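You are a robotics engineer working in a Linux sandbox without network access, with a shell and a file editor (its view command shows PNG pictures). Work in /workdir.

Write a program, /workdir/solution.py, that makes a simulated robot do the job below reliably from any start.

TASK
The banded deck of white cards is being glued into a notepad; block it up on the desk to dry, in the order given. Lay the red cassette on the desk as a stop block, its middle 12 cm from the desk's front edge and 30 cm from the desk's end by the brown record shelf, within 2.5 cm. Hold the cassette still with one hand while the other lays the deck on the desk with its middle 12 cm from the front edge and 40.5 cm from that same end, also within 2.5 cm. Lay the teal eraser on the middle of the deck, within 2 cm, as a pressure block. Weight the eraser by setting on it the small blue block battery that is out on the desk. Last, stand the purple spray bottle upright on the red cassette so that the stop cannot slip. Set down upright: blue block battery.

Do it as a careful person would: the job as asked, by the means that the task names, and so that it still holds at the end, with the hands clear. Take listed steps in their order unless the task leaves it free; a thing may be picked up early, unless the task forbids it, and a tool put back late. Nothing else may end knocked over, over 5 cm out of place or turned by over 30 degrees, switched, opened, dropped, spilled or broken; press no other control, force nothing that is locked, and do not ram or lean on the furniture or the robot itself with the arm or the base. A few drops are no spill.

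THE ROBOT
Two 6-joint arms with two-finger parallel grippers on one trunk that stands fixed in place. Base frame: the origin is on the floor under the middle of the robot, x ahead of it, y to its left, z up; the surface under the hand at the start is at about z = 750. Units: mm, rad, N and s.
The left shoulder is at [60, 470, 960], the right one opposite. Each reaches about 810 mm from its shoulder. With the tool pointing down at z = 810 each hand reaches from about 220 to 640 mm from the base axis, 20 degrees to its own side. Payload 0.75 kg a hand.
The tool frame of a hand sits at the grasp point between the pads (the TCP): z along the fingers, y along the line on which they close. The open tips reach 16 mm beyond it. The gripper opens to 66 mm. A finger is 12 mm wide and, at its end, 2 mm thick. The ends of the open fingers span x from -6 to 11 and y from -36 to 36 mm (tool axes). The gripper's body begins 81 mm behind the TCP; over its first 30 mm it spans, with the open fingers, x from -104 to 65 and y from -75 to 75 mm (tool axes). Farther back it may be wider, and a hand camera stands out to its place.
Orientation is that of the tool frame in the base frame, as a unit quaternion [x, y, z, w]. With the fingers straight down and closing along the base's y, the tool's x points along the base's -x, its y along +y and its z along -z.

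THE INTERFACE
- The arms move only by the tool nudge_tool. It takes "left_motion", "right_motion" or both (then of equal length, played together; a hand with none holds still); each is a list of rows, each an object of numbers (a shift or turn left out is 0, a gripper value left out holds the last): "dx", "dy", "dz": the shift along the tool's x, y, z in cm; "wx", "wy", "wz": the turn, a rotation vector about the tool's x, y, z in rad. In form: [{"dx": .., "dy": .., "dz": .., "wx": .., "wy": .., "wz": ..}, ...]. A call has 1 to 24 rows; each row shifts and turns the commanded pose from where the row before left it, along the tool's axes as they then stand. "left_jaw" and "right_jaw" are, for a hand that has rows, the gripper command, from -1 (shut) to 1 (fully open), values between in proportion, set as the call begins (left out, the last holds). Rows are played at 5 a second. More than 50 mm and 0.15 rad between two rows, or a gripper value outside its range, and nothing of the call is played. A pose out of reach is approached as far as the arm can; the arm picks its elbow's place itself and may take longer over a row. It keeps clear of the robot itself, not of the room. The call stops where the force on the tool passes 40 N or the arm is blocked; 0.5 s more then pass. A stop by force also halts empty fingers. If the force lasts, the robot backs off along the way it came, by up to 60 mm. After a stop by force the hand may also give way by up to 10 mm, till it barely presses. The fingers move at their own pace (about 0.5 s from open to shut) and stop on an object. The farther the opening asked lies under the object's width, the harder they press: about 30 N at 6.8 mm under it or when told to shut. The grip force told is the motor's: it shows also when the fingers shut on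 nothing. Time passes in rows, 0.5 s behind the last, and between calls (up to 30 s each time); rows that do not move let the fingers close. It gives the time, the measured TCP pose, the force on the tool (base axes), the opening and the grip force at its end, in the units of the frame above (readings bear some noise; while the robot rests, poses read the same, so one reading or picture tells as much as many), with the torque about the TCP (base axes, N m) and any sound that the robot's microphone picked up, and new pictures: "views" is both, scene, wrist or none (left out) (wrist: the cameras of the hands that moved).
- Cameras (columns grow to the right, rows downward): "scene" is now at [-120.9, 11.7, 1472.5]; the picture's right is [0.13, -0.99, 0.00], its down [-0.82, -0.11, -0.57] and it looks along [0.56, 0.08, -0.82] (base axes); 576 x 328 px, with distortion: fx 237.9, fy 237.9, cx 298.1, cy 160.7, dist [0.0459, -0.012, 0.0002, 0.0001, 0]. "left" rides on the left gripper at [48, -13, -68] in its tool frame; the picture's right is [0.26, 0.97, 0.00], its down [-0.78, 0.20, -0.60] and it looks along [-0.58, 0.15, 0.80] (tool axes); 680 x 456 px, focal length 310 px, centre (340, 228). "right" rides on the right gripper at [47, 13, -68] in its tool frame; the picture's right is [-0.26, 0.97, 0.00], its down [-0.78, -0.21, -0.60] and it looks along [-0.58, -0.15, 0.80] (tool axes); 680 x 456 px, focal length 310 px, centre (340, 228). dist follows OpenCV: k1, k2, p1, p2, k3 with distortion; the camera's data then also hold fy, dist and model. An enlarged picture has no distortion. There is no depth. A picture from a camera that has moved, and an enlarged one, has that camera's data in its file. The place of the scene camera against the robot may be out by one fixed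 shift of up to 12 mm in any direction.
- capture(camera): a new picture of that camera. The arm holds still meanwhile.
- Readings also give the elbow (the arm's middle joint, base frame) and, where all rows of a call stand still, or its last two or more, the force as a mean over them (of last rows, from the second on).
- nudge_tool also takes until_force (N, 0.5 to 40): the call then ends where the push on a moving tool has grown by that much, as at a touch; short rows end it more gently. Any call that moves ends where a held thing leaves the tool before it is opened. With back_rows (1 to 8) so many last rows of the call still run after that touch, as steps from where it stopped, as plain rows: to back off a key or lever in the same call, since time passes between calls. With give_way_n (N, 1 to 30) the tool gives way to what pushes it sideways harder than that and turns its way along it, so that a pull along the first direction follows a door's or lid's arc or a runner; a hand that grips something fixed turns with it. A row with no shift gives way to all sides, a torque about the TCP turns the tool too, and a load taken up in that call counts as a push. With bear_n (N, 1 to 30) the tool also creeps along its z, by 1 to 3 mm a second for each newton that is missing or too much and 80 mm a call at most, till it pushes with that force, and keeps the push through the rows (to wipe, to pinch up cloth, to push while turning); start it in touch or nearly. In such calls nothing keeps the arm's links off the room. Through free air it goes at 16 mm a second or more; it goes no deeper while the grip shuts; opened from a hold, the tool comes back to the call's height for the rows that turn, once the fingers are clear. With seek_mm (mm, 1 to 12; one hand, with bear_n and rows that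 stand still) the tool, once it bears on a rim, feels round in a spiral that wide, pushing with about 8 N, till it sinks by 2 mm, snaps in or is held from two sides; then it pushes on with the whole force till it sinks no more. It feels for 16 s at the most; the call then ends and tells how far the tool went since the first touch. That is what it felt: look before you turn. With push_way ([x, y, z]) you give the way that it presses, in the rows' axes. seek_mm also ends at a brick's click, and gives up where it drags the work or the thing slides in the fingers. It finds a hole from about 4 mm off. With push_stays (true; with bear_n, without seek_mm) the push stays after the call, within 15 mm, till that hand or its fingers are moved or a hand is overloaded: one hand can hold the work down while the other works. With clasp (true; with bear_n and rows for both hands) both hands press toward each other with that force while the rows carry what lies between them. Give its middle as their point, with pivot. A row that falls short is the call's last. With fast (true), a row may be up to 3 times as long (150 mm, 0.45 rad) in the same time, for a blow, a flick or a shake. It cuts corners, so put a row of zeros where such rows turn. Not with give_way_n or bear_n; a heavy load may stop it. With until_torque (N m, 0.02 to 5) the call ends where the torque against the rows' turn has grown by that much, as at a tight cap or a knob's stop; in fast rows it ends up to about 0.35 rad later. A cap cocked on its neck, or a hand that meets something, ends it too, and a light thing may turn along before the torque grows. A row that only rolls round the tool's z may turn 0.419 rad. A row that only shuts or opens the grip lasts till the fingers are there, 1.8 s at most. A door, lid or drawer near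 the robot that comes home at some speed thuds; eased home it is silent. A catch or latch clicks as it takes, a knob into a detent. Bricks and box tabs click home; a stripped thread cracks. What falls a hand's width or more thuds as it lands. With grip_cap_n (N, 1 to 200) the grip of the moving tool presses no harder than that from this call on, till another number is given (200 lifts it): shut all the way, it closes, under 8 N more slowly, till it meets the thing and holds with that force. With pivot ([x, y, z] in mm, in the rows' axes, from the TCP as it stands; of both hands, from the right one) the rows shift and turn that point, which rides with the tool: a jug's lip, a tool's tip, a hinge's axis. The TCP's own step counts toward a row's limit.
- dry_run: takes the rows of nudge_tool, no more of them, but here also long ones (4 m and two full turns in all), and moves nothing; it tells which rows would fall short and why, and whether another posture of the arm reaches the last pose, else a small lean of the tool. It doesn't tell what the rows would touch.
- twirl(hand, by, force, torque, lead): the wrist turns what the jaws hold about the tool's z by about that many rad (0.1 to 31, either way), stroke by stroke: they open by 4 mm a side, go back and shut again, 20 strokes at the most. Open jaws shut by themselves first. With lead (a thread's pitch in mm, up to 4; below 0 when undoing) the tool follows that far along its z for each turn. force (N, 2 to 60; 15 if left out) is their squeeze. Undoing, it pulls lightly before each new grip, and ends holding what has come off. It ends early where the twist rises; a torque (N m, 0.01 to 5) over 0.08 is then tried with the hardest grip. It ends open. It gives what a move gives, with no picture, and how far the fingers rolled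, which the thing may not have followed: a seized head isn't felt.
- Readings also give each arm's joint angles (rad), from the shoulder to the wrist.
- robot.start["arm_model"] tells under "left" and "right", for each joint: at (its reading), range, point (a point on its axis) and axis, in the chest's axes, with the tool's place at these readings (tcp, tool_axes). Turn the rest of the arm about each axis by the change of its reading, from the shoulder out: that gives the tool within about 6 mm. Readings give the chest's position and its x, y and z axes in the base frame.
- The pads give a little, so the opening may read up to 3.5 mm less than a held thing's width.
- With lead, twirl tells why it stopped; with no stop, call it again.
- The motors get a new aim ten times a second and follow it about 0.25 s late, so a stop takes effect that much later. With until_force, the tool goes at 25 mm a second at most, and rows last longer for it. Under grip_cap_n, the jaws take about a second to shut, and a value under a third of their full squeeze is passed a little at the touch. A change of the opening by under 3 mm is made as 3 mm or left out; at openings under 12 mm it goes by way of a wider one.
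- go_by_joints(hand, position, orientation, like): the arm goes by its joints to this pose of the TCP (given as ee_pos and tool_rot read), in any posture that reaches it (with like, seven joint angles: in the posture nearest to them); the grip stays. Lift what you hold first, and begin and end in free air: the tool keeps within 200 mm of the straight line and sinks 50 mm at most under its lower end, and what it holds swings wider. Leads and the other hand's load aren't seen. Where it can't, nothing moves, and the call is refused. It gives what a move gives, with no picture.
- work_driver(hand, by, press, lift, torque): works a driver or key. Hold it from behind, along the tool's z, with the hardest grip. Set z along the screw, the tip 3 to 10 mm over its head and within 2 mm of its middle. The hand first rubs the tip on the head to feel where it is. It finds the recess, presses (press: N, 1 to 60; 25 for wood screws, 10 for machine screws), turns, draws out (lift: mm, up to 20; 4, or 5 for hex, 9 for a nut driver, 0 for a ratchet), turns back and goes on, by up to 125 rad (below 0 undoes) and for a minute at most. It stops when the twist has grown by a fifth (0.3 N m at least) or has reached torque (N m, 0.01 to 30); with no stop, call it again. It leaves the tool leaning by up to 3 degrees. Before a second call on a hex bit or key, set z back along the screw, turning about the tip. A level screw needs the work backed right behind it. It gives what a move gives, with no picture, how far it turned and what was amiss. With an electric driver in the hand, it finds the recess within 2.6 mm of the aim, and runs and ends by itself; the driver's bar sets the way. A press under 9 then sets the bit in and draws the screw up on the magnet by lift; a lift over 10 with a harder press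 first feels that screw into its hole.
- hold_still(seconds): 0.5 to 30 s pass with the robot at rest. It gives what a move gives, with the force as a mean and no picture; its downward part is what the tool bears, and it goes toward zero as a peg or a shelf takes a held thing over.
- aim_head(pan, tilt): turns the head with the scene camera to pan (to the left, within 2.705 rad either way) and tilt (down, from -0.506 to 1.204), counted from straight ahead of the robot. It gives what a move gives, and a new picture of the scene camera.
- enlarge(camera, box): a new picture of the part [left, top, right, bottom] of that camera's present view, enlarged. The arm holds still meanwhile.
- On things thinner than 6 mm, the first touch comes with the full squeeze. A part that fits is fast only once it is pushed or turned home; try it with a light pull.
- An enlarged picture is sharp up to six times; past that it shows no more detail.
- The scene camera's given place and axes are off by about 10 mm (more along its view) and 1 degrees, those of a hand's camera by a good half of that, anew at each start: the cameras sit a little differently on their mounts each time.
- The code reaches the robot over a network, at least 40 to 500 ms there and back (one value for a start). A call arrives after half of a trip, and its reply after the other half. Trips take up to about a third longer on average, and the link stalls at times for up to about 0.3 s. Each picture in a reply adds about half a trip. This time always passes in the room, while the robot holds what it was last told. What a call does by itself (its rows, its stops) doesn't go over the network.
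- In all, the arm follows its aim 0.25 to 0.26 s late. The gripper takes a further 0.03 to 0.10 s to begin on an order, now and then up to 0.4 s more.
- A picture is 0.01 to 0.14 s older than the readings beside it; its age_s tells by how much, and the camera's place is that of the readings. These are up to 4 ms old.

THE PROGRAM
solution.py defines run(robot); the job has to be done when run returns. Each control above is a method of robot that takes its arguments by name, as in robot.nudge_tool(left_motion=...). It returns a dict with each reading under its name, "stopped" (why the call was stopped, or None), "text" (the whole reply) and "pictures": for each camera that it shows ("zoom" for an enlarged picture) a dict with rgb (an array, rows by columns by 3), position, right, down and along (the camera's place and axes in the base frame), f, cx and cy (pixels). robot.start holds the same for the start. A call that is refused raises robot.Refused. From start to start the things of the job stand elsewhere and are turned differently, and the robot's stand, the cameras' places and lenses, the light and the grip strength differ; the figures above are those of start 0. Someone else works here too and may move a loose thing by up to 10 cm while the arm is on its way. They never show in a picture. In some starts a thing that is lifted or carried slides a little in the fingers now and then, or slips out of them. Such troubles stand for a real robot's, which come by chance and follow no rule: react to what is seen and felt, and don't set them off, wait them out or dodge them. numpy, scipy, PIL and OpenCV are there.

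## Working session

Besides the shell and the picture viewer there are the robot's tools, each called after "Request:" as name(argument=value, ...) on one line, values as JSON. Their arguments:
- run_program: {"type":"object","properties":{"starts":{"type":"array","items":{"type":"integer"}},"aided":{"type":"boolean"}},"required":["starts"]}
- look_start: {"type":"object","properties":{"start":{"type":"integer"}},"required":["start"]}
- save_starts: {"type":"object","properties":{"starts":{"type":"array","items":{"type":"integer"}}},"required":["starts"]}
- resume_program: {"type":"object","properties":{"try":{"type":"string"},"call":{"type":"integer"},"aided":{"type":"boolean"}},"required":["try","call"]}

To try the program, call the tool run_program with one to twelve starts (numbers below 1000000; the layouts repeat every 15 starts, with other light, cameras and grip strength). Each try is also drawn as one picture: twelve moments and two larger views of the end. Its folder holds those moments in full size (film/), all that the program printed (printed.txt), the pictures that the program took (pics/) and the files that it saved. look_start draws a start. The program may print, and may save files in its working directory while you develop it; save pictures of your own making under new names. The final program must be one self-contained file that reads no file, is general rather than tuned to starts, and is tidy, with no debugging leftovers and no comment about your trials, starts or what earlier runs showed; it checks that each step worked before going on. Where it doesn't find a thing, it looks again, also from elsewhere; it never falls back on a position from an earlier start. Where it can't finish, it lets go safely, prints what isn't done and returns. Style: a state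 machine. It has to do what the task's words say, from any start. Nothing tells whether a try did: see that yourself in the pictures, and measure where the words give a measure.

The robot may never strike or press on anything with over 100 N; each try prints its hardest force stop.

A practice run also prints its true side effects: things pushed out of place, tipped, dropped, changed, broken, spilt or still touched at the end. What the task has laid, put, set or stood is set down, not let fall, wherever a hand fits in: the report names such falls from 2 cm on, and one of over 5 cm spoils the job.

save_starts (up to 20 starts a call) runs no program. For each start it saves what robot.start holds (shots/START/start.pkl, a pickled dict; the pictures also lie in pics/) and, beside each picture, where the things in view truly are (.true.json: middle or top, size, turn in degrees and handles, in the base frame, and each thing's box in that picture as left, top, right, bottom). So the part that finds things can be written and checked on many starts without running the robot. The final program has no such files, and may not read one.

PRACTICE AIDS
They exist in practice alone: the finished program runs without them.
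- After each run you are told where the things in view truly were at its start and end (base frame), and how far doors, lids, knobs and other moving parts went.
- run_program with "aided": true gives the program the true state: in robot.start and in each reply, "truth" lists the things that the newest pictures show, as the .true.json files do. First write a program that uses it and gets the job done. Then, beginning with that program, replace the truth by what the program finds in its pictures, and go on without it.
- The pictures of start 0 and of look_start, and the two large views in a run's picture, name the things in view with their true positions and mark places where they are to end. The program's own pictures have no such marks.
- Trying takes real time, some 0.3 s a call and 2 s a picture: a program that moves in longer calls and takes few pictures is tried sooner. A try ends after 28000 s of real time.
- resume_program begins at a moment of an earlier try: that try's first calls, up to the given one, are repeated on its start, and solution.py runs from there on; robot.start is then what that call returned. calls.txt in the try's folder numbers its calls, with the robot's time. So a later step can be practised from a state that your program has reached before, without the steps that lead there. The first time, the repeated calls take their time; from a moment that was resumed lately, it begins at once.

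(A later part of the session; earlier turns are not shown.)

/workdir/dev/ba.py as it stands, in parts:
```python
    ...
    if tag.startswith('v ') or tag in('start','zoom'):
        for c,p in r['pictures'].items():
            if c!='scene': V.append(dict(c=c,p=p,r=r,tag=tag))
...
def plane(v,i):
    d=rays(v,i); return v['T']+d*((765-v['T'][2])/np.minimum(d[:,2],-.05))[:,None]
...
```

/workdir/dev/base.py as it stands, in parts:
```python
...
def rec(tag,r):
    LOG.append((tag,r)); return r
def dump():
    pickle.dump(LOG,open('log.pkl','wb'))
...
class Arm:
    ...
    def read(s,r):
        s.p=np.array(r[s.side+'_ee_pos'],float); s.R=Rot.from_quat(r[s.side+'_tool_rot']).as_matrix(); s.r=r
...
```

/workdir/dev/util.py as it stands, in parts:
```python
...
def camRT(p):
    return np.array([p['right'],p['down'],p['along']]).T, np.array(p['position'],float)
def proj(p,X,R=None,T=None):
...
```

```bash
cd /workdir; grep -v '^left_\|elbow\|chest' runs/005_start13/dbg.txt
```

```text
 right t 2.4 cmd [ 400. -330.  900.] err [-2.9  4.  -4.3] [ 0.    1.03 -0.  ] F [14.0, 6.6, -1.4] gap 66.0 None
 right t 4.2 cmd [ 400. -330.  800.] err [0.6 5.5 6.4] [ 0.69 -0.57 -0.11] F [1.1, -0.4, 4.5] gap 66.0 None
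hold [ -9.  15.   3. -12.  -5.  -2.]
hold [ -9.  13.   1. -12.  -5.  -2.]
hold [ -9.  13.   1. -12.  -3.  -2.]
13.1 cmd [4. 4. 4. 4. 4. 4.] lag [ -5.  15.   2. -17.   1.   8.] [3.0, 0.6, 4.9]
14.2 cmd [8. 8. 8. 8. 8. 8.] lag [ -4.  16.   2. -13.   2.  12.] [2.8, -0.1, 5.4]
15.2 cmd [12. 12. 12. 12. 12. 12.] lag [ -2.  16.   3. -18.   0.  12.] [-1.4, 0.1, 3.5]
16.2 cmd [16. 16. 16. 16. 16. 16.] lag [ -0.  13.   3. -15.   3.  14.] [1.5, -0.1, 3.0]
hold [ -1.  13.   2. -15.   3.  14.]
hold [ -1.  12.   2. -15.   3.  14.]
24.5 cmd [12. 12. 12. 12. 12. 12.] lag [ -4.   8.  -2. -19.  -1.  12.] [0.4, 0.8, 2.2]
25.6 cmd [8. 8. 8. 8. 8. 8.] lag [ -2.   4.  -6. -23.  -5.  13.] [-7.6, -2.2, 0.0]
26.6 cmd [4. 4. 4. 4. 4. 4.] lag [ -3.   0.  -7. -15.  -6.   9.] [-6.0, -0.7, 0.0]
27.6 cmd [0. 0. 0. 0. 0. 0.] lag [ -2.  -4.  -7. -19.  -3.  11.] [-2.0, -0.8, -2.3]
28.7 cmd [-4. -4. -4. -4. -4. -4.] lag [ -0.  -8.  -8. -23.  -7.  19.] [-4.4, -0.8, -3.9]
29.7 cmd [-8. -8. -8. -8. -8. -8.] lag [ -3. -12.  -8. -17.  -4.  11.] [-3.9, -1.7, -4.6]
30.7 cmd [-12. -12. -12. -12. -12. -12.] lag [ -3. -15.  -7. -21.  -5.  11.] [-3.7, 0.3, -5.4]
31.8 cmd [-16. -16. -16. -16. -16. -16.] lag [ -0. -19.  -6. -25.  -3.  21.] [1.7, 1.0, -6.3]
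32.8 cmd [-20. -20. -20. -20. -20. -20.] lag [ -4. -23.  -3. -17.  -7.  15.] [-1.4, -0.6, -7.9]
33.8 cmd [-24. -24. -24. -24. -24. -24.] lag [ -3. -23.  -3. -21.  -1.  14.] [3.4, 2.6, -8.0]
hold [ -1. -21.  -2. -21.  -1.  16.]
hold [ -1. -20.  -2. -21.  -1.  16.]
42.1 cmd [-20. -20. -20. -20. -20. -20.] lag [  3. -16.   2. -17.   0.  20.] [3.6, -0.1, -5.6]
43.2 cmd [-16. -16. -16. -16. -16. -16.] lag [ -0. -12.   6. -13.  -2.   7.] [5.2, 0.3, -4.1]
44.2 cmd [-12. -12. -12. -12. -12. -12.] lag [  4.  -8.   5. -19.   2.  12.] [9.2, 2.5, -1.9]
45.4 cmd [-8. -8. -8. -8. -8. -8.] lag [  3.  -4.   7. -15.   1.  11.] [9.2, 1.6, -0.3]
46.4 cmd [-4. -4. -4. -4. -4. -4.] lag [  5.   0.   8. -21.  -2.  17.] [5.3, 2.4, 0.4]
47.4 cmd [0. 0. 0. 0. 0. 0.] lag [  4.   4.   8. -17.   1.  16.] [4.3, 0.6, 2.5]
48.4 cmd [4. 4. 4. 4. 4. 4.] lag [  1.   8.   7. -13.  -4.  15.] [3.6, 1.0, 1.2]
49.5 cmd [8. 8. 8. 8. 8. 8.] lag [  3.  12.   8. -18.  -2.  17.] [2.7, 0.9, 4.3]
50.5 cmd [12. 12. 12. 12. 12. 12.] lag [  2.  15.   6. -14.   2.  16.] [3.0, -0.1, 3.4]
51.5 cmd [16. 16. 16. 16. 16. 16.] lag [ -1.  12.   9. -10.  -4.   6.] [-0.1, -2.2, 3.8]
hold [ -1.  10.   7. -10.  -4.   6.]
hold [ -1.  10.   7. -10.  -4.   6.]
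59.9 cmd [-24. -24. -24. -24. -24. -24.] lag [ -1. -21.  -5. -22. -10.  13.] [0.7, 0.9, -7.2]
60.7 cmd [-24. -24. -24. -24. -24. -24.] lag [ -1. -20.  -5. -21.  -6.  13.] [2.3, 1.7, -6.7]
61.5 cmd [-24. -24. -24. -24. -24. -24.] lag [ -1. -20.  -5. -21.  -6.  13.] [1.9, 0.9, -6.4]
62.4 cmd [-24. -24. -24. -24. -24. -24.] lag [ -1. -20.  -5. -21.  -6.  13.] [2.1, 1.7, -6.9]
63.4 cmd [16. 16. 16. 16. 16. 16.] lag [  2.  10.  10. -10.   3.  16.] [2.6, 0.7, 2.6]
64.2 cmd [16. 16. 16. 16. 16. 16.] lag [  2.  10.   9. -12.   3.  16.] [1.4, -0.4, 4.0]
65.0 cmd [16. 16. 16. 16. 16. 16.] lag [  2.  10.   9. -12.   3.  16.] [1.7, -1.0, 3.2]
65.9 cmd [16. 16. 16. 16. 16. 16.] lag [  2.  10.   9. -12.   3.  16.] [0.6, -1.6, 3.9]
 right t 67.3 cmd [ 400. -330.  790.] err [-2.8  3.1  3.3] [0.46 0.34 0.11] F [-10.0, -3.3, 4.9] gap 66.0 None
down right t 68.3 cmd [ 400. -330.  786.] err [-2.   3.4  3.7] [0.46 0.23 0.11] F [-8.8, -3.4, 4.7] gap 66.0 None
down right t 69.4 cmd [ 400. -330.  782.] err [-0.7  3.9  4.9] [ 0.57 -0.    0.11] F [-5.8, -1.9, 4.6] gap 66.0 None
down right t 70.4 cmd [ 400. -330.  778.] err [0.  4.  5.5] [ 0.69 -0.23  0.11] F [-1.6, 0.2, 5.5] gap 66.0 None
down right t 71.4 cmd [ 400. -330.  774.] err [0.  3.8 5.4] [ 0.69 -0.11  0.  ] F [-3.0, -0.2, 5.4] gap 66.0 None
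down right t 72.5 cmd [ 400. -330.  770.] err [0.5 4.1 5.3] [ 0.69 -0.23  0.  ] F [-3.4, -0.4, 5.4] gap 66.0 None
down right t 73.5 cmd [ 400. -330.  766.] err [0.3 3.7 5.1] [ 0.57 -0.11  0.  ] F [-3.3, -0.3, 5.7] gap 66.0 None
down right t 74.5 cmd [ 400. -330.  762.] err [1.2 4.  5.7] [ 0.69 -0.34  0.  ] F [1.1, 0.4, 5.7] gap 66.0 None
down right t 75.5 cmd [ 400. -330.  758.] err [0.9 3.8 8.5] [ 0.69 -0.34  0.  ] F [-3.0, -1.1, 13.3] gap 66.0 None
down right t 76.6 cmd [ 400. -330.  754.] err [ 1.2  3.7 12.3] [ 0.69 -0.34 -0.23] F [-10.8, -3.8, 23.6] gap 66.0 None
down right t 77.6 cmd [ 400. -330.  750.] err [ 1.5  3.8 16.5] [ 0.69 -0.46 -0.57] F [-9.5, -3.3, 33.8] gap 66.0 None
down right t 78.7 cmd [ 400. -330.  746.] err [ 1.5  3.8 20.6] [ 0.69 -0.46 -1.15] F [-3.6, -0.7, 3.6] gap 66.0 stopped in row 2 (right hand): the force on the tool passed its limit at 42 N (the readings are from after the stop); the commanded pose is now the measured one
down right t 79.7 cmd [ 400. -330.  742.] err [ 1.5  3.9 24.7] [ 0.69 -0.46 -1.26] F [-2.9, -1.0, 10.6] gap 66.0 None
 right t 81.4 cmd [ 400. -330.  790.] err [-4.5  1.3 10.7] [ 0.23  0.8  -1.03] F [-0.9, 0.3, -9.3] gap 66.0 None
t: 84.0
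right_ee_pos: [402.6, -326.1, 789.2]
right_tool_rot: [0.009, 1.0, 0.008, 0.009]
right_ft_force: [-0.9, -0.5, 5.2]
right_mean force: [-0.87, 0.2, 1.51]
right_still pressing with: 6
right_torque: [-0.11, 0.33, -0.04]
right_finger_gap: 66.0
right_gripper_force: 0.0
right_joint angles: [0.394, 0.391, 0.0, 2.03, 0.012, 0.698, 0.401]
right joints allow a turn about the tool's z of: [2.618, -3.316]
head pan, tilt: [0.368, 0.801]
st
[403.4, -325.7, 774.4] [-0.2, -0.5, 4.8]
[396.4, -328.4, 790.0] [1.2, 1.9, -8.9]
[399.9, -327.2, 786.4] [-0.4, -1.3, -4.3] stopped in row 5 (right hand): the force on the tool changed by as much as was asked; the commanded pose now lies on the row's line, as far along as the tool got
[395.5, -328.7, 810.9] [-1.4, 0.4, -10.8]
```

```bash
cd /workdir
mkdir -p src; cat > src/00_head.py <<'E'
"""Blocks up a glued deck of cards on the desk: stop block, deck, pressure block and weights.

Units are mm, rad and N. Poses are 4 x 4 matrices in the robot's base frame.
"""
import itertools
import math
from dataclasses import dataclass, field, replace

import cv2
import numpy as np
from scipy.optimize import least_squares
from scipy.spatial.transform import Rotation


class Setback(Exception):
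    """A step did not work out; the job looks at the desk again and retries."""


E
cat > src/10_geometry.py <<'E'
# ---------------------------------------------------------------- geometry

X, Y, Z = 0, 1, 2


def turn(axis, angle):
    """Pose (or stack of poses) that turns about a coordinate axis."""
    angle = np.asarray(angle, float)
    pose = np.tile(np.eye(4), angle.shape + (1, 1))
    a, b = (axis + 1) % 3, (axis + 2) % 3
    pose[..., a, a] = pose[..., b, b] = np.cos(angle)
    pose[..., b, a] = np.sin(angle)
    pose[..., a, b] = -np.sin(angle)
    return pose


def shift(x=0.0, y=0.0, z=0.0):
    """Pose (or stack of poses) that only shifts."""
    offset = np.stack(np.broadcast_arrays(x, y, z), -1)
    pose = np.tile(np.eye(4), offset.shape[:-1] + (1, 1))
    pose[..., :3, 3] = offset
    return pose


def twist(step):
    """Pose from a shift and a rotation vector, six numbers in all."""
    pose = shift(*step[:3])
    pose[:3, :3] = Rotation.from_rotvec(step[3:]).as_matrix()
    return pose


def between(start, end):
    """The six numbers that lead from one pose to another, along the first one's axes."""
    step = np.linalg.solve(start, end)
    return np.r_[step[:3, 3], Rotation.from_matrix(step[:3, :3]).as_rotvec()]


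def apply(pose, points):
    """Points carried by a pose (or by each of a stack of poses)."""
    return np.asarray(points, float) @ np.swapaxes(pose[..., :3, :3], -1, -2) + pose[..., None, :3, 3]


def yaw_of(pose):
    return math.atan2(pose[1, 0], pose[0, 0])


def wrap(angle, period=2 * math.pi):
    return (angle + period / 2) % period - period / 2


def unit(vectors):
    return vectors / np.maximum(np.linalg.norm(vectors, axis=-1, keepdims=True), 1e-9)


def block(xs, ys, zs):
    """Corner points of a block."""
    return np.array(list(itertools.product(xs, ys, zs)), float)


# ---------------------------------------------------------------- arm kinematics

HANDS = ("left", "right")
UPPER_ARM = (60.0, 0.0, 300.0)
FOREARM = 300.0
WRIST_TO_TOOL = 199.7
OPENING = 66.0
TIP = np.array([3.3, 0.0, 15.5])  # middle of the line on which the fingertips meet, tool frame


class Linkage:
    """One arm's links, and how its true joint angles and camera differ from the readings."""

    # joint offsets, sag of shoulder and elbow, camera shift, camera turn
    ERROR_SPREAD = np.r_[np.radians([2, 1.5, 2, 5, 3, 3, 0.6, 0.6]), 8, 8, 12, np.radians([0.7] * 3)]

    def __init__(self, hand, start):
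        self.side = 1 if hand == "left" else -1
        self.shoulder = np.add(start["arm_model"][hand]["point"][1], start["chest position"])
        tool = self.frames(joints_in(start, hand))[2]
        self.drawn_mount = np.linalg.solve(tool, camera_pose_in(start["pictures"][hand]))
        self.error = np.zeros(len(self.ERROR_SPREAD))

    def frames(self, q):
        """Poses of elbow, wrist and tool at these joint angles."""
        q = np.moveaxis(np.asarray(q, float), -1, 0)
        elbow = shift(*self.shoulder) @ turn(Z, -self.side * q[0]) @ turn(Y, q[1]) @ shift(*UPPER_ARM)
        wrist = elbow @ turn(Y, q[2]) @ shift(z=FOREARM)
        tool = wrist @ turn(Z, -self.side * q[3]) @ turn(Y, q[4]) @ turn(Z, -self.side * q[5])
        return elbow, wrist, tool @ shift(z=WRIST_TO_TOOL)

    def solve(self, tool):
        """Joint angles for a tool pose, elbow up; NaN where it is out of reach."""
        wrist = tool[..., :3, 3] - WRIST_TO_TOOL * tool[..., :3, Z] - self.shoulder
        x, y, z = np.moveaxis(wrist, -1, 0)
        upper, crank = np.linalg.norm(UPPER_ARM), math.atan2(UPPER_ARM[0], UPPER_ARM[2])
        with np.errstate(invalid="ignore"):
            bend = np.arccos((x * x + y * y + z * z - upper ** 2 - FOREARM ** 2) / (2 * upper * FOREARM))
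            azimuth = np.arctan2(y, x)
            lift = np.arctan2(np.hypot(x, y), z) - crank
            lift -= np.arctan2(FOREARM * np.sin(bend), upper + FOREARM * np.cos(bend))
            rest = turn(Y, -lift - bend - crank) @ turn(Z, -azimuth) @ tool
            return np.stack([-self.side * azimuth, lift, bend + crank,
                             -self.side * np.arctan2(rest[..., 1, 2], rest[..., 0, 2]),
                             np.arccos(np.clip(rest[..., 2, 2], -1, 1)),
                             -self.side * np.arctan2(rest[..., 2, 1], -rest[..., 2, 0])], -1)

    def deviation(self, q):
        """True joint angles less the motors' ones."""
        forearm = np.sin(q[..., 1] + q[..., 2])
        deviation = np.zeros_like(q) + self.error[:6]
        deviation[..., 1] += self.error[6] * (np.sin(q[..., 1] + 0.2) + forearm) * 0.6
        deviation[..., 2] += self.error[7] * forearm
        return deviation

    def true_tool(self, q):
        return self.frames(q + self.deviation(q))[2]

    def motor_angles(self, tool):
        q = self.solve(tool)
        return q - self.deviation(q)

    def mount(self):
        """The camera's pose in the tool frame."""
        return self.drawn_mount @ twist(self.error[8:])

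    def camera(self, q):
        return self.true_tool(q) @ self.mount()


class Head:
    """How the scene camera's true pose differs from the one that comes with its pictures."""

    ERROR_SPREAD = np.r_[10, 10, 14, np.radians([1.2] * 3)]

    def __init__(self):
        self.error = np.zeros(len(self.ERROR_SPREAD))

    def camera(self, given):
        return given @ twist(self.error)


def joints_in(reply, hand):
    return np.delete(np.array(reply[hand + "_joint angles"], float), 2)


def camera_pose_in(picture):
    pose = shift(*picture["position"])
    axes = np.column_stack([picture[axis] for axis in ("right", "down", "along")])
    pose[:3, :3] = Rotation.from_matrix(axes).as_matrix()
    return pose


E
cat > /tmp/cal.py <<'E'
import sys; sys.path.insert(0,'dev')
exec(open('src/00_head.py').read()+open('src/10_geometry.py').read())
import pickle
np.set_printoptions(suppress=True,linewidth=200)
for s in (3,13,1,4):
  L=pickle.load(open(f'runs/004_start{s}/log.pkl','rb'))
  for h in HANDS:
    k=Linkage(h,L[0][1]); M=[];E=[]
    for tag,r in L:
        if h in r['pictures']:
            T=k.frames(joints_in(r,h))[2]; M.append(np.r_[between(k.drawn_mount,np.linalg.solve(T,camera_pose_in(r['pictures'][h])))]); E.append(T[:3,3]-r[h+'_ee_pos'])
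            assert np.abs(k.solve(T)-joints_in(r,h)).max()<1e-6
    M=np.array(M); M[:,3:]*=57.3; print(s,h,k.drawn_mount[:3,3].round(2),M.mean(0).round(2),M.std(0).round(2),np.mean(E,0).round(2),np.std(E,0).round(2))
E
python3 /tmp/cal.py
```

```text
3 left [ 48.6  -11.95 -67.69] [-1.19 -0.01 -0.02  0.06 -0.04  0.08] [1.19 0.61 0.44 0.06 0.05 0.06] [ 0.23 -0.28  0.08] [0.26 0.26 0.34]
3 right [ 48.1   12.18 -69.32] [ 0.4   0.19  0.24 -0.01 -0.05 -0.08] [0.53 0.53 0.3  0.06 0.05 0.05] [ 0.18  0.21 -0.15] [0.24 0.22 0.34]
13 left [ 46.38 -12.1  -68.04] [ 0.31 -0.21  0.12  0.08 -0.   -0.09] [0.52 0.47 0.31 0.06 0.04 0.05] [ 0.09 -0.24 -0.38] [0.33 0.23 0.42]
13 right [ 46.99  12.67 -69.38] [-0.08 -0.24  0.01  0.03 -0.02 -0.05] [0.28 0.46 0.45 0.07 0.06 0.07] [ 0.05  0.16 -0.07] [0.28 0.24 0.32]
1 left [ 47.38 -11.24 -67.45] [-0.54 -0.24 -0.67 -0.08 -0.04  0.04] [0.64 0.95 0.83 0.06 0.06 0.05] [ 0.2  -0.27 -0.12] [0.27 0.32 0.28]
1 right [ 47.92  12.85 -68.76] [ 0.19  0.69 -0.26  0.05 -0.02  0.04] [0.43 0.5  0.44 0.07 0.04 0.06] [ 0.17  0.09 -0.29] [0.31 0.24 0.36]
4 left [ 48.58 -13.09 -67.85] [-0.22  0.61  0.33 -0.02  0.03  0.06] [0.68 0.64 0.38 0.08 0.08 0.06] [ 0.13 -0.14 -0.18] [0.27 0.23 0.39]
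4 right [ 47.63  11.71 -69.4 ] [ 0.65 -0.47  0.02  0.03  0.04 -0.  ] [0.53 0.6  0.41 0.08 0.09 0.07] [ 0.06  0.37 -0.31] [0.3  0.3  0.28]
```

```bash
cd /workdir; ls . src dev runs; cat > src/20_view.py <<'E'
# ---------------------------------------------------------------- pictures

# Colour cues: weights on the white-balanced channels, and the least step that counts as an edge.
CUES = {
    "light": ((1 / 3, 1 / 3, 1 / 3), 0.025),
    "dark": ((-1 / 3, -1 / 3, -1 / 3), 0.25),
    "label": ((0.0, 1.0, 0.0), 0.25),
    "tan": ((0.5, 0.5, -1.0), 0.03),
    "red": ((1.0, -1.0, 0.0), 0.06),
    "teal": ((-1.0, 0.7, 0.3), 0.06),
    "blue": ((-0.7, -0.3, 1.0), 0.05),
    "purple": ((0.2, -1.0, 0.8), 0.05),
    "orange": ((1.0, 0.0, -1.0), 0.1),
}

# Outline of a finger in the tool frame: x, y outward from its pad, z.
FINGER_END = np.array([[8.2, 0, 14.7], [-1.5, 0, 14.7], [8.2, 2.4, 14.7], [-1.5, 2.4, 14.7]])
FINGER_SLOPE = np.array([[0.206, 0.096, -1], [-0.351, 0.096, -1], [0.206, 0.426, -1], [-0.351, 0.426, -1]])
FINGER_ROOT = np.array([[24, 7, -58], [-27, 7, -58], [24, 30, -58], [-27, 30, -58]])
PAD_INSET = 0.3


def finger_points(points, side, gap):
    """Points of the finger on one side (1 or -1) of the tool, at this opening."""
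    return (points + [0, gap / 2 - PAD_INSET, 0]) * [1, side, 1]


class View:
    """A picture with the camera that took it."""

    def __init__(self, picture, mounting, reading, gap=None):
        self.rgb = picture["rgb"]
        self.focal = picture["f"]
        self.centre = np.array([picture["cx"], picture["cy"]]) - 0.5
        self.mounting, self.reading, self.gap = mounting, reading, gap
        self.update()
        pixels = self.rgb[::4, ::4].reshape(-1, 3).astype(float)
        level = pixels.sum(1)
        white = np.median(pixels[(level >= np.percentile(level, 75)) & (level <= np.percentile(level, 95))], 0)
        self.balanced = (self.rgb / white).astype(np.float32)

    def update(self):
        """Takes up the present calibration."""
        self.pose = self.mounting.camera(self.reading)
        self.position = self.pose[:3, 3]
        self.hidden = np.zeros(self.rgb.shape[:2], np.uint8)
        if self.gap is not None:
            tool = self.mounting.true_tool(self.reading)
            for side, piece in itertools.product((1, -1), self.finger_pieces()):
                outline = self.project(apply(tool, finger_points(piece, side, self.gap)))
                cv2.fillConvexPoly(self.hidden, cv2.convexHull(outline.round().astype(np.int32)), 1)
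            self.hidden = cv2.dilate(self.hidden, np.ones((7, 7)))

    @staticmethod
    def finger_pieces():
        knuckle = FINGER_END + 45 * FINGER_SLOPE
        return np.r_[FINGER_END, knuckle], np.r_[knuckle, FINGER_ROOT]

    def depth(self, points):
        return (points - self.position) @ self.pose[:3, Z]

    def project(self, points):
        local = (points - self.position) @ self.pose[:3, :3]
        return local[..., :2] / np.maximum(local[..., 2:], 5.0) * self.focal + self.centre

    def bearings(self, pixels):
        """Unit rays through pixels, in the camera's axes."""
        return unit(np.c_[(np.atleast_2d(pixels) - self.centre) / self.focal, np.ones(len(np.atleast_2d(pixels)))])

    def on_plane(self, pixels, height):
        """Where the rays through pixels meet a level plane."""
        rays = self.bearings(pixels) @ self.pose[:3, :3].T
        return self.position + rays * ((height - self.position[Z]) / np.minimum(rays[:, Z:], -0.02))

    def shows(self, pixels):
        """Which pixels lie in the picture and are not behind the fingers."""
        rows, columns = self.hidden.shape
        u, v = np.moveaxis(np.round(pixels).astype(int), -1, 0)
        inside = (u > 1) & (v > 1) & (u < columns - 2) & (v < rows - 2)
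        return inside & (self.hidden[np.clip(v, 0, rows - 1), np.clip(u, 0, columns - 1)] == 0)


def sample(image, pixels):
    """Interpolated values of an image at a 2-D array of pixel positions."""
    return cv2.remap(image, pixels.astype(np.float32), None, cv2.INTER_LINEAR, borderMode=cv2.BORDER_REPLICATE)


# ---------------------------------------------------------------- calibration


def fingertip_edges(views):
    """Measures the open fingers' outline in a hand's pictures.

    Returns the edges of the finger model (tool frame) and a pixel seen on each.
    """
    view, linkage = views[0], views[0].mounting
    shade = np.sort([v.balanced.mean(2) for v in views], 0)[-2]
    labels = cv2.connectedComponents((shade < 0.45).astype(np.uint8))[1]
    corners, edges, outward = [], [], []
    for side in (-1, 1):
        root = labels[-150:, :120] if side < 0 else labels[-150:, -120:]
        rows, columns = np.nonzero(labels == np.bincount(root[root > 0], minlength=2).argmax())
        tip = np.argmin(side * 0.7 * columns + 0.7 * rows)
        corners.append((columns[tip], rows[tip]))
        end, back = (finger_points(FINGER_END + length * FINGER_SLOPE, side, OPENING) for length in (0, 22))
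        for a, b in ((end[2], back[2]), (end[0], end[1]), (end[1], back[1])):
            edges += [(a + t * (b - a), a + (t + 0.01) * (b - a)) for t in np.linspace(0.2, 0.8, 7)]
    edges = np.array(edges)
    tips = np.array([finger_points(FINGER_END, side, OPENING)[0] for side in (-1, 1)])

    def seen_from(offset, points):
        local = apply(np.linalg.inv(linkage.drawn_mount @ shift(*offset)), points)
        return local[..., :2] / local[..., 2:] * view.focal + view.centre

    offset = least_squares(lambda x: (seen_from(x, tips) - corners).ravel(), np.zeros(3)).x
    expected = seen_from(offset, edges)
    normals = unit(expected[:, 1] - expected[:, 0]) @ [[0, 1], [-1, 0]]
    steps = np.arange(-9, 9.01, 0.25)
    slope = np.diff(sample(shade, expected[:, :1] + steps[:, None] * normals[:, None]), axis=1) ** 4
    found = slope @ (steps[1:] + steps[:-1]) / 2 / (slope.sum(1) + 1e-12)
    return edges, expected[:, 0] + found[:, None] * normals


def matched_rays(views):
    """Finds the same spots in pairs of pictures. Returns the pictures' indices and the two bearings."""
    sift = cv2.SIFT_create(contrastThreshold=0.012, enable_precise_upscale=True)
    features = []
    for view in views:
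        free = cv2.erode(1 - view.hidden, np.ones((11, 11)))
        spots, looks = sift.detectAndCompute(cv2.cvtColor(view.rgb, cv2.COLOR_RGB2GRAY), free)
        looks = np.ones((0, 128)) if looks is None else np.sqrt(looks / looks.sum(1, keepdims=True))
        features.append((view.bearings(np.reshape([spot.pt for spot in spots], (-1, 2))), looks))
    indices, bearings = [], []
    for a, b in itertools.combinations(range(len(views)), 2):
        likeness = features[a][1] @ features[b][1].T
        if min(likeness.shape) < 8 or np.linalg.norm(views[a].position - views[b].position) < 25:
            continue
        best = likeness.argmax(1)
        second, first = np.sqrt(np.maximum(1 - np.partition(likeness, -2, 1)[:, -2:], 0)).T
        good = np.nonzero((likeness.argmax(0)[best] == np.arange(len(best))) & (first < 0.78 * second))[0]
        indices += [(a, b)] * len(good)
        bearings += zip(features[a][0][good], features[b][0][best[good]])
    return np.reshape(indices, (-1, 2)), np.reshape(bearings, (-1, 2, 3))


def calibrate(views):
    """Finds the errors of arms and cameras: rays to the same spot must meet, and the fingers lie where seen.

    Returns the number of matches that agree, for each mounting.
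    """
    mountings = list(dict.fromkeys(view.mounting for view in views))
    spread = np.concatenate([m.ERROR_SPREAD for m in mountings])
    splits = np.cumsum([len(m.ERROR_SPREAD) for m in mountings])[:-1]
    hands = [[v for v in views if v.mounting is m] for m in mountings if isinstance(m, Linkage)]
    fingers = [(own[0], *fingertip_edges(own)) for own in hands]

    def adopt(x):
        for mounting, error in zip(mountings, np.split(x * spread, splits)):
            mounting.error = error

    def finger_misfit():
        misfit = []
        for view, edges, pixels in fingers:
            local = apply(np.linalg.inv(view.mounting.mount()), edges)
            misfit.append((unit(np.cross(local[:, 0], local[:, 1])) * view.bearings(pixels)).sum(1) * view.focal)
        return np.concatenate(misfit)

    def meet(indices, bearings):
        """By how many pixels the rays miss each other, and where they meet."""
        poses = np.array([view.mounting.camera(view.reading) for view in views])[indices]
        a, b = np.einsum("nkij,nkj->kni", poses[..., :3, :3], bearings)
        base = poses[:, 1, :3, 3] - poses[:, 0, :3, 3]
        across, normal_a, normal_b = np.cross(a, b), np.cross(base, a), np.cross(base, b)
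        miss = (base * across).sum(1) / np.sqrt((normal_a ** 2 + normal_b ** 2).sum(1) + 1e-9)
        distance = (normal_b * across).sum(1) / ((across ** 2).sum(1) + 1e-9)
        return miss * views[-1].focal, poses[:, 0, :3, 3] + a * distance[:, None]

    def soften(misfit, scale):
        return np.sign(misfit) * np.sqrt(np.log1p((misfit / scale) ** 2))

    def solve(misfit, x):
        def residuals(x):
            adopt(x)
            return np.r_[misfit(), soften(finger_misfit(), 2.0) * 3, x]
        x = least_squares(residuals, x, max_nfev=15).x
        adopt(x)
        for view in views:
            view.update()
        return x

    x = solve(finger_misfit, np.zeros(len(spread)))
    indices, bearings = matched_rays(views)
    pairs = indices @ [len(views), 1]
    for scale in (12.0, 4.0, 1.5, 0.7):
        miss, spots = meet(indices, bearings)
        keep = (np.abs(miss) < 3 * scale) & (np.abs(spots[:, Z] - DESK_HEIGHT - 40) < 70 + 12 * scale)
        weight = np.minimum(1.0, 15 / np.bincount(pairs[keep], minlength=len(views) ** 2)[pairs[keep]]) ** 0.5
        x = solve(lambda: weight * soften(meet(indices[keep], bearings[keep])[0], scale), x)
    agreeing = indices[np.abs(meet(indices, bearings)[0]) < 1.0].ravel()
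    return {m: sum(views[i].mounting is m for i in agreeing) for m in mountings}


E
sed -i 's/^HANDS = ("left", "right")/DESK_HEIGHT = 750.0\nHANDS = ("left", "right")/' src/10_geometry.py
cat > dev/load.py <<'E'
import sys,glob,pickle,time; sys.path.insert(0,'/workdir/dev')
exec(compile(''.join(open(f).read() for f in sorted(glob.glob('/workdir/src/*.py'))),'/workdir/dev/_all.py','exec'))
open('/workdir/dev/_all.py','w').write(''.join(open(f).read() for f in sorted(glob.glob('/workdir/src/*.py'))))
np.set_printoptions(suppress=True,linewidth=200)
def old_views(s):
    L=pickle.load(open(f'/workdir/runs/004_start{s}/log.pkl','rb')); K={h:Linkage(h,L[0][1]) for h in HANDS}; K['zoom']=Head(); V=[]
    for tag,r in L:
        if tag.startswith('v ') or tag in('start','zoom'):
            for c,p in r['pictures'].items():
                if c=='scene': continue
                v=View(p,K[c],camera_pose_in(p)) if c=='zoom' else View(p,K[c],joints_in(r,c),66.)
                v.c=c; v.tag=tag; v.truth=r.get('truth'); V.append(v)
    return K,V,L
E
cat > /tmp/a.py <<'E'
exec(open('dev/load.py').read())
for s in (3,13,1,4):
    K,V,L=old_views(s); t=time.time(); n=calibrate(V); print(s,list(n.values()),round(time.time()-t,1))
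    ref={c:K[c].error.copy() for c in K}; pickle.dump(ref,open(f'dev/ref{s}.pkl','wb'))
    for c in HANDS: e=ref[c]; print('  ',c,np.degrees(e[:8]).round(1),e[8:11].round(1),np.degrees(e[11:]).round(1))
    low=[v for v in V if v.c!='zoom']; T0=[v.mounting.true_tool(v.reading) for v in low]; S0=V[2].pose.copy()
    for seed in range(3):
        rng=np.random.default_rng(seed); sub=[V[2]]+[v for c in HANDS for v in rng.choice([v for v in V if v.c==c],7,replace=False)]
        for k in K.values(): k.error=k.error*0
        for v in sub: v.update()
        t=time.time(); n=calibrate(sub); D=np.array([np.r_[(v.mounting.true_tool(v.reading)-T)[:3,3],np.degrees(between(T,v.mounting.true_tool(v.reading))[3:])] for v,T in zip(low,T0)])
        print('   sub',list(n.values()),round(time.time()-t,1),'rms',np.sqrt((D**2).mean(0)).round(2),'scene',(between(S0,V[2].pose)*[1,1,1,57,57,57]).round(1))
E
python3 /tmp/a.py
```

```text
.:
dev
pics
runs
shots
solution.py
src
start0
view

dev:
ba.py
ba1.pkl
ba13.pkl
ba3.pkl
ba4.pkl
base.py
fing.pkl
fing.py
kin.py
util.py

runs:
002_start0
003_start2
004_start1
004_start13
004_start3
004_start4
005_start13

src:
00_head.py
10_geometry.py
3 [1981, 10652, 435] 21.3
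   left [-1.1 -1.1  0.7  3.5 -0.3 -1.6  0.4 -0.2] [-5.2  7.  20.5] [ 0.5  0.3 -0. ]
   right [ 0.1 -0.5 -0.1 -0.7  0.3  4.4  0.1 -0.1] [-2.2 -0.8 -2.3] [0.3 0.1 0. ]
   sub [164, 799, 259] 6.2 rms [0.83 1.2  1.35 0.05 0.04 0.19] scene [ 1.4 -3.1 -6.8 -0.2 -0.   0.1]
   sub [141, 784, 287] 7.5 rms [0.91 0.76 1.93 0.1  0.12 0.15] scene [ 1.8 -2.1 -0.1 -0.2 -0.1  0. ]
   sub [137, 1509, 232] 6.9 rms [1.28 1.39 3.3  0.24 0.19 0.3 ] scene [ 2.3  0.2  2.1 -0.1 -0.3  0. ]
13 [3621, 19393, 390] 24.1
   left [-2.7 -0.3 -0.5  6.7  0.7  0.   0.1  0.8] [ 2.5 -5.4 -3.1] [ 0.3 -1.1 -0.6]
   right [ 0.1 -0.  -0.   0.2 -0.9 -3.1  0.   0.4] [-6.5  4.  -1. ] [ 0.2 -0.2 -0.3]
   sub [152, 1359, 473] 6.6 rms [1.23 0.4  1.26 0.09 0.1  0.19] scene [-2.  -2.1 -2.6 -0.   0.1  0.2]
   sub [174, 1829, 415] 5.7 rms [0.65 2.29 1.03 0.09 0.08 0.36] scene [ 4.1 -0.5 -2.8  0.  -0.1  0.2]
   sub [162, 3582, 376] 7.7 rms [1.65 3.04 4.32 0.13 0.09 0.35] scene [-0.6  0.4 -0.5  0.2  0.2  0.1]
1 [4090, 10821, 363] 17.3
   left [-2.   0.2  0.2  5.7 -0.5 -2.5 -0.1 -0.3] [-10.9  -1.9  12.4] [-0.2  0.5  0.2]
   right [-0.2  0.3  0.2 -0.  -0.6 -3.8 -0.2  0.2] [  2.2  -0.8 -10.6] [ 0.4  0.2 -0.1]
   sub [163, 1419, 756] 4.1 rms [0.64 0.33 0.46 0.19 0.14 0.15] scene [-2.2  2.3 -0.2  0.1  0.1  0. ]
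   sub [160, 1520, 354] 4.5 rms [0.43 0.26 0.97 0.12 0.11 0.07] scene [ 1.8  2.5 -0.1  0.2 -0.1  0.1]
   sub [165, 1981, 628] 5.0 rms [0.49 1.12 2.01 0.33 0.28 0.12] scene [-6.3  2.2 -2.5  0.2  0.3  0.2]
4 [1185, 5541, 414] 19.4
   left [ 0.9  0.6 -0.2 -3.   1.9 -2.9 -0.2  0.2] [-2.7 -5.7  5.7] [0.5 0.1 0.9]
   right [ 1.   1.  -0.5 -2.9  3.3  2.9  0.2 -1. ] [1.9 2.4 1.1] [ 0.4 -0.4 -0.1]
   sub [120, 431, 131] 7.7 rms [4.09 5.87 3.14 0.35 0.34 0.5 ] scene [ 2.2 -1.2  7.7  0.  -0.4 -0.2]
   sub [154, 616, 206] 7.7 rms [1.43 0.95 1.43 0.22 0.18 0.06] scene [ 1.4  2.5  0.3  0.2 -0.1  0. ]
   sub [149, 862, 181] 7.2 rms [3.31 1.17 2.92 0.21 0.15 0.25] scene [ 0.6 -6.   3.7 -0.6 -0.1 -0. ]
```

```bash
cd /workdir; cat >> dev/load.py <<'E'
def calibrated(s):
    K,V,L=old_views(s); ref=pickle.load(open(f'/workdir/dev/ref{s}.pkl','rb'))
    for c in K: K[c].error=ref[c]
    for v in V: v.update()
    T={}
    for tag,r in L[:4]:
        for t in r.get('truth',[]):
            if 'centre' in t and (t['name'] not in T or t['centre'][0]<T[t['name']]['centre'][0]): T[t['name']]=t
    return K,V,T
def tpose(t): return shift(*t['centre'][:2],750)@turn(Z,np.radians(t['yaw']))
def grid(ims,n,size=None):
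    size=size or ims[0].shape[1::-1]
    ims=[cv2.resize(i,size,interpolation=cv2.INTER_AREA) for i in ims]
    while len(ims)%n: ims.append(ims[0]*0)
    return np.vstack([np.hstack(ims[i:i+n]) for i in range(0,len(ims),n)])
E
cat > /tmp/a.py <<'E'
exec(open('dev/load.py').read())
K,V,T=calibrated(13); ims=[]
for n,z,w,h,sc in(('cassette',9.5,60,40,5),('banded card deck',11,60,40,5),('eraser',12,37.5,25,8)):
    P=tpose(T[n]); gx,gy=np.meshgrid(np.arange(-w,w,1/sc),np.arange(h,-h,-1/sc)); G=apply(P,np.stack([gx,gy,gx*0+z],-1))
    sco=lambda v:v.shows(v.project(G[40:-40:20,40:-40:20])).mean()*20+v.focal/np.linalg.norm(v.position-P[:3,3])*(unit(v.position-P[:3,3])[2])**3
    for v in sorted(V,key=sco)[-3:]:
        im=sample(v.rgb,v.project(G))[:,:,::-1].copy(); im=np.clip(im*1.2,0,255).astype(np.uint8)
        for x in range(-60,61,10):
            for y in range(-40,41,10): cv2.circle(im,(int((x+w)*sc),int((h-y)*sc)),2 if x*y==0 else 1,(255,0,0),-1)
        ims.append(im)
cv2.imwrite('view/w.png',grid(ims,3))
E
rm -f view/w.png; python3 /tmp/a.py
```

```text
(no output)
```

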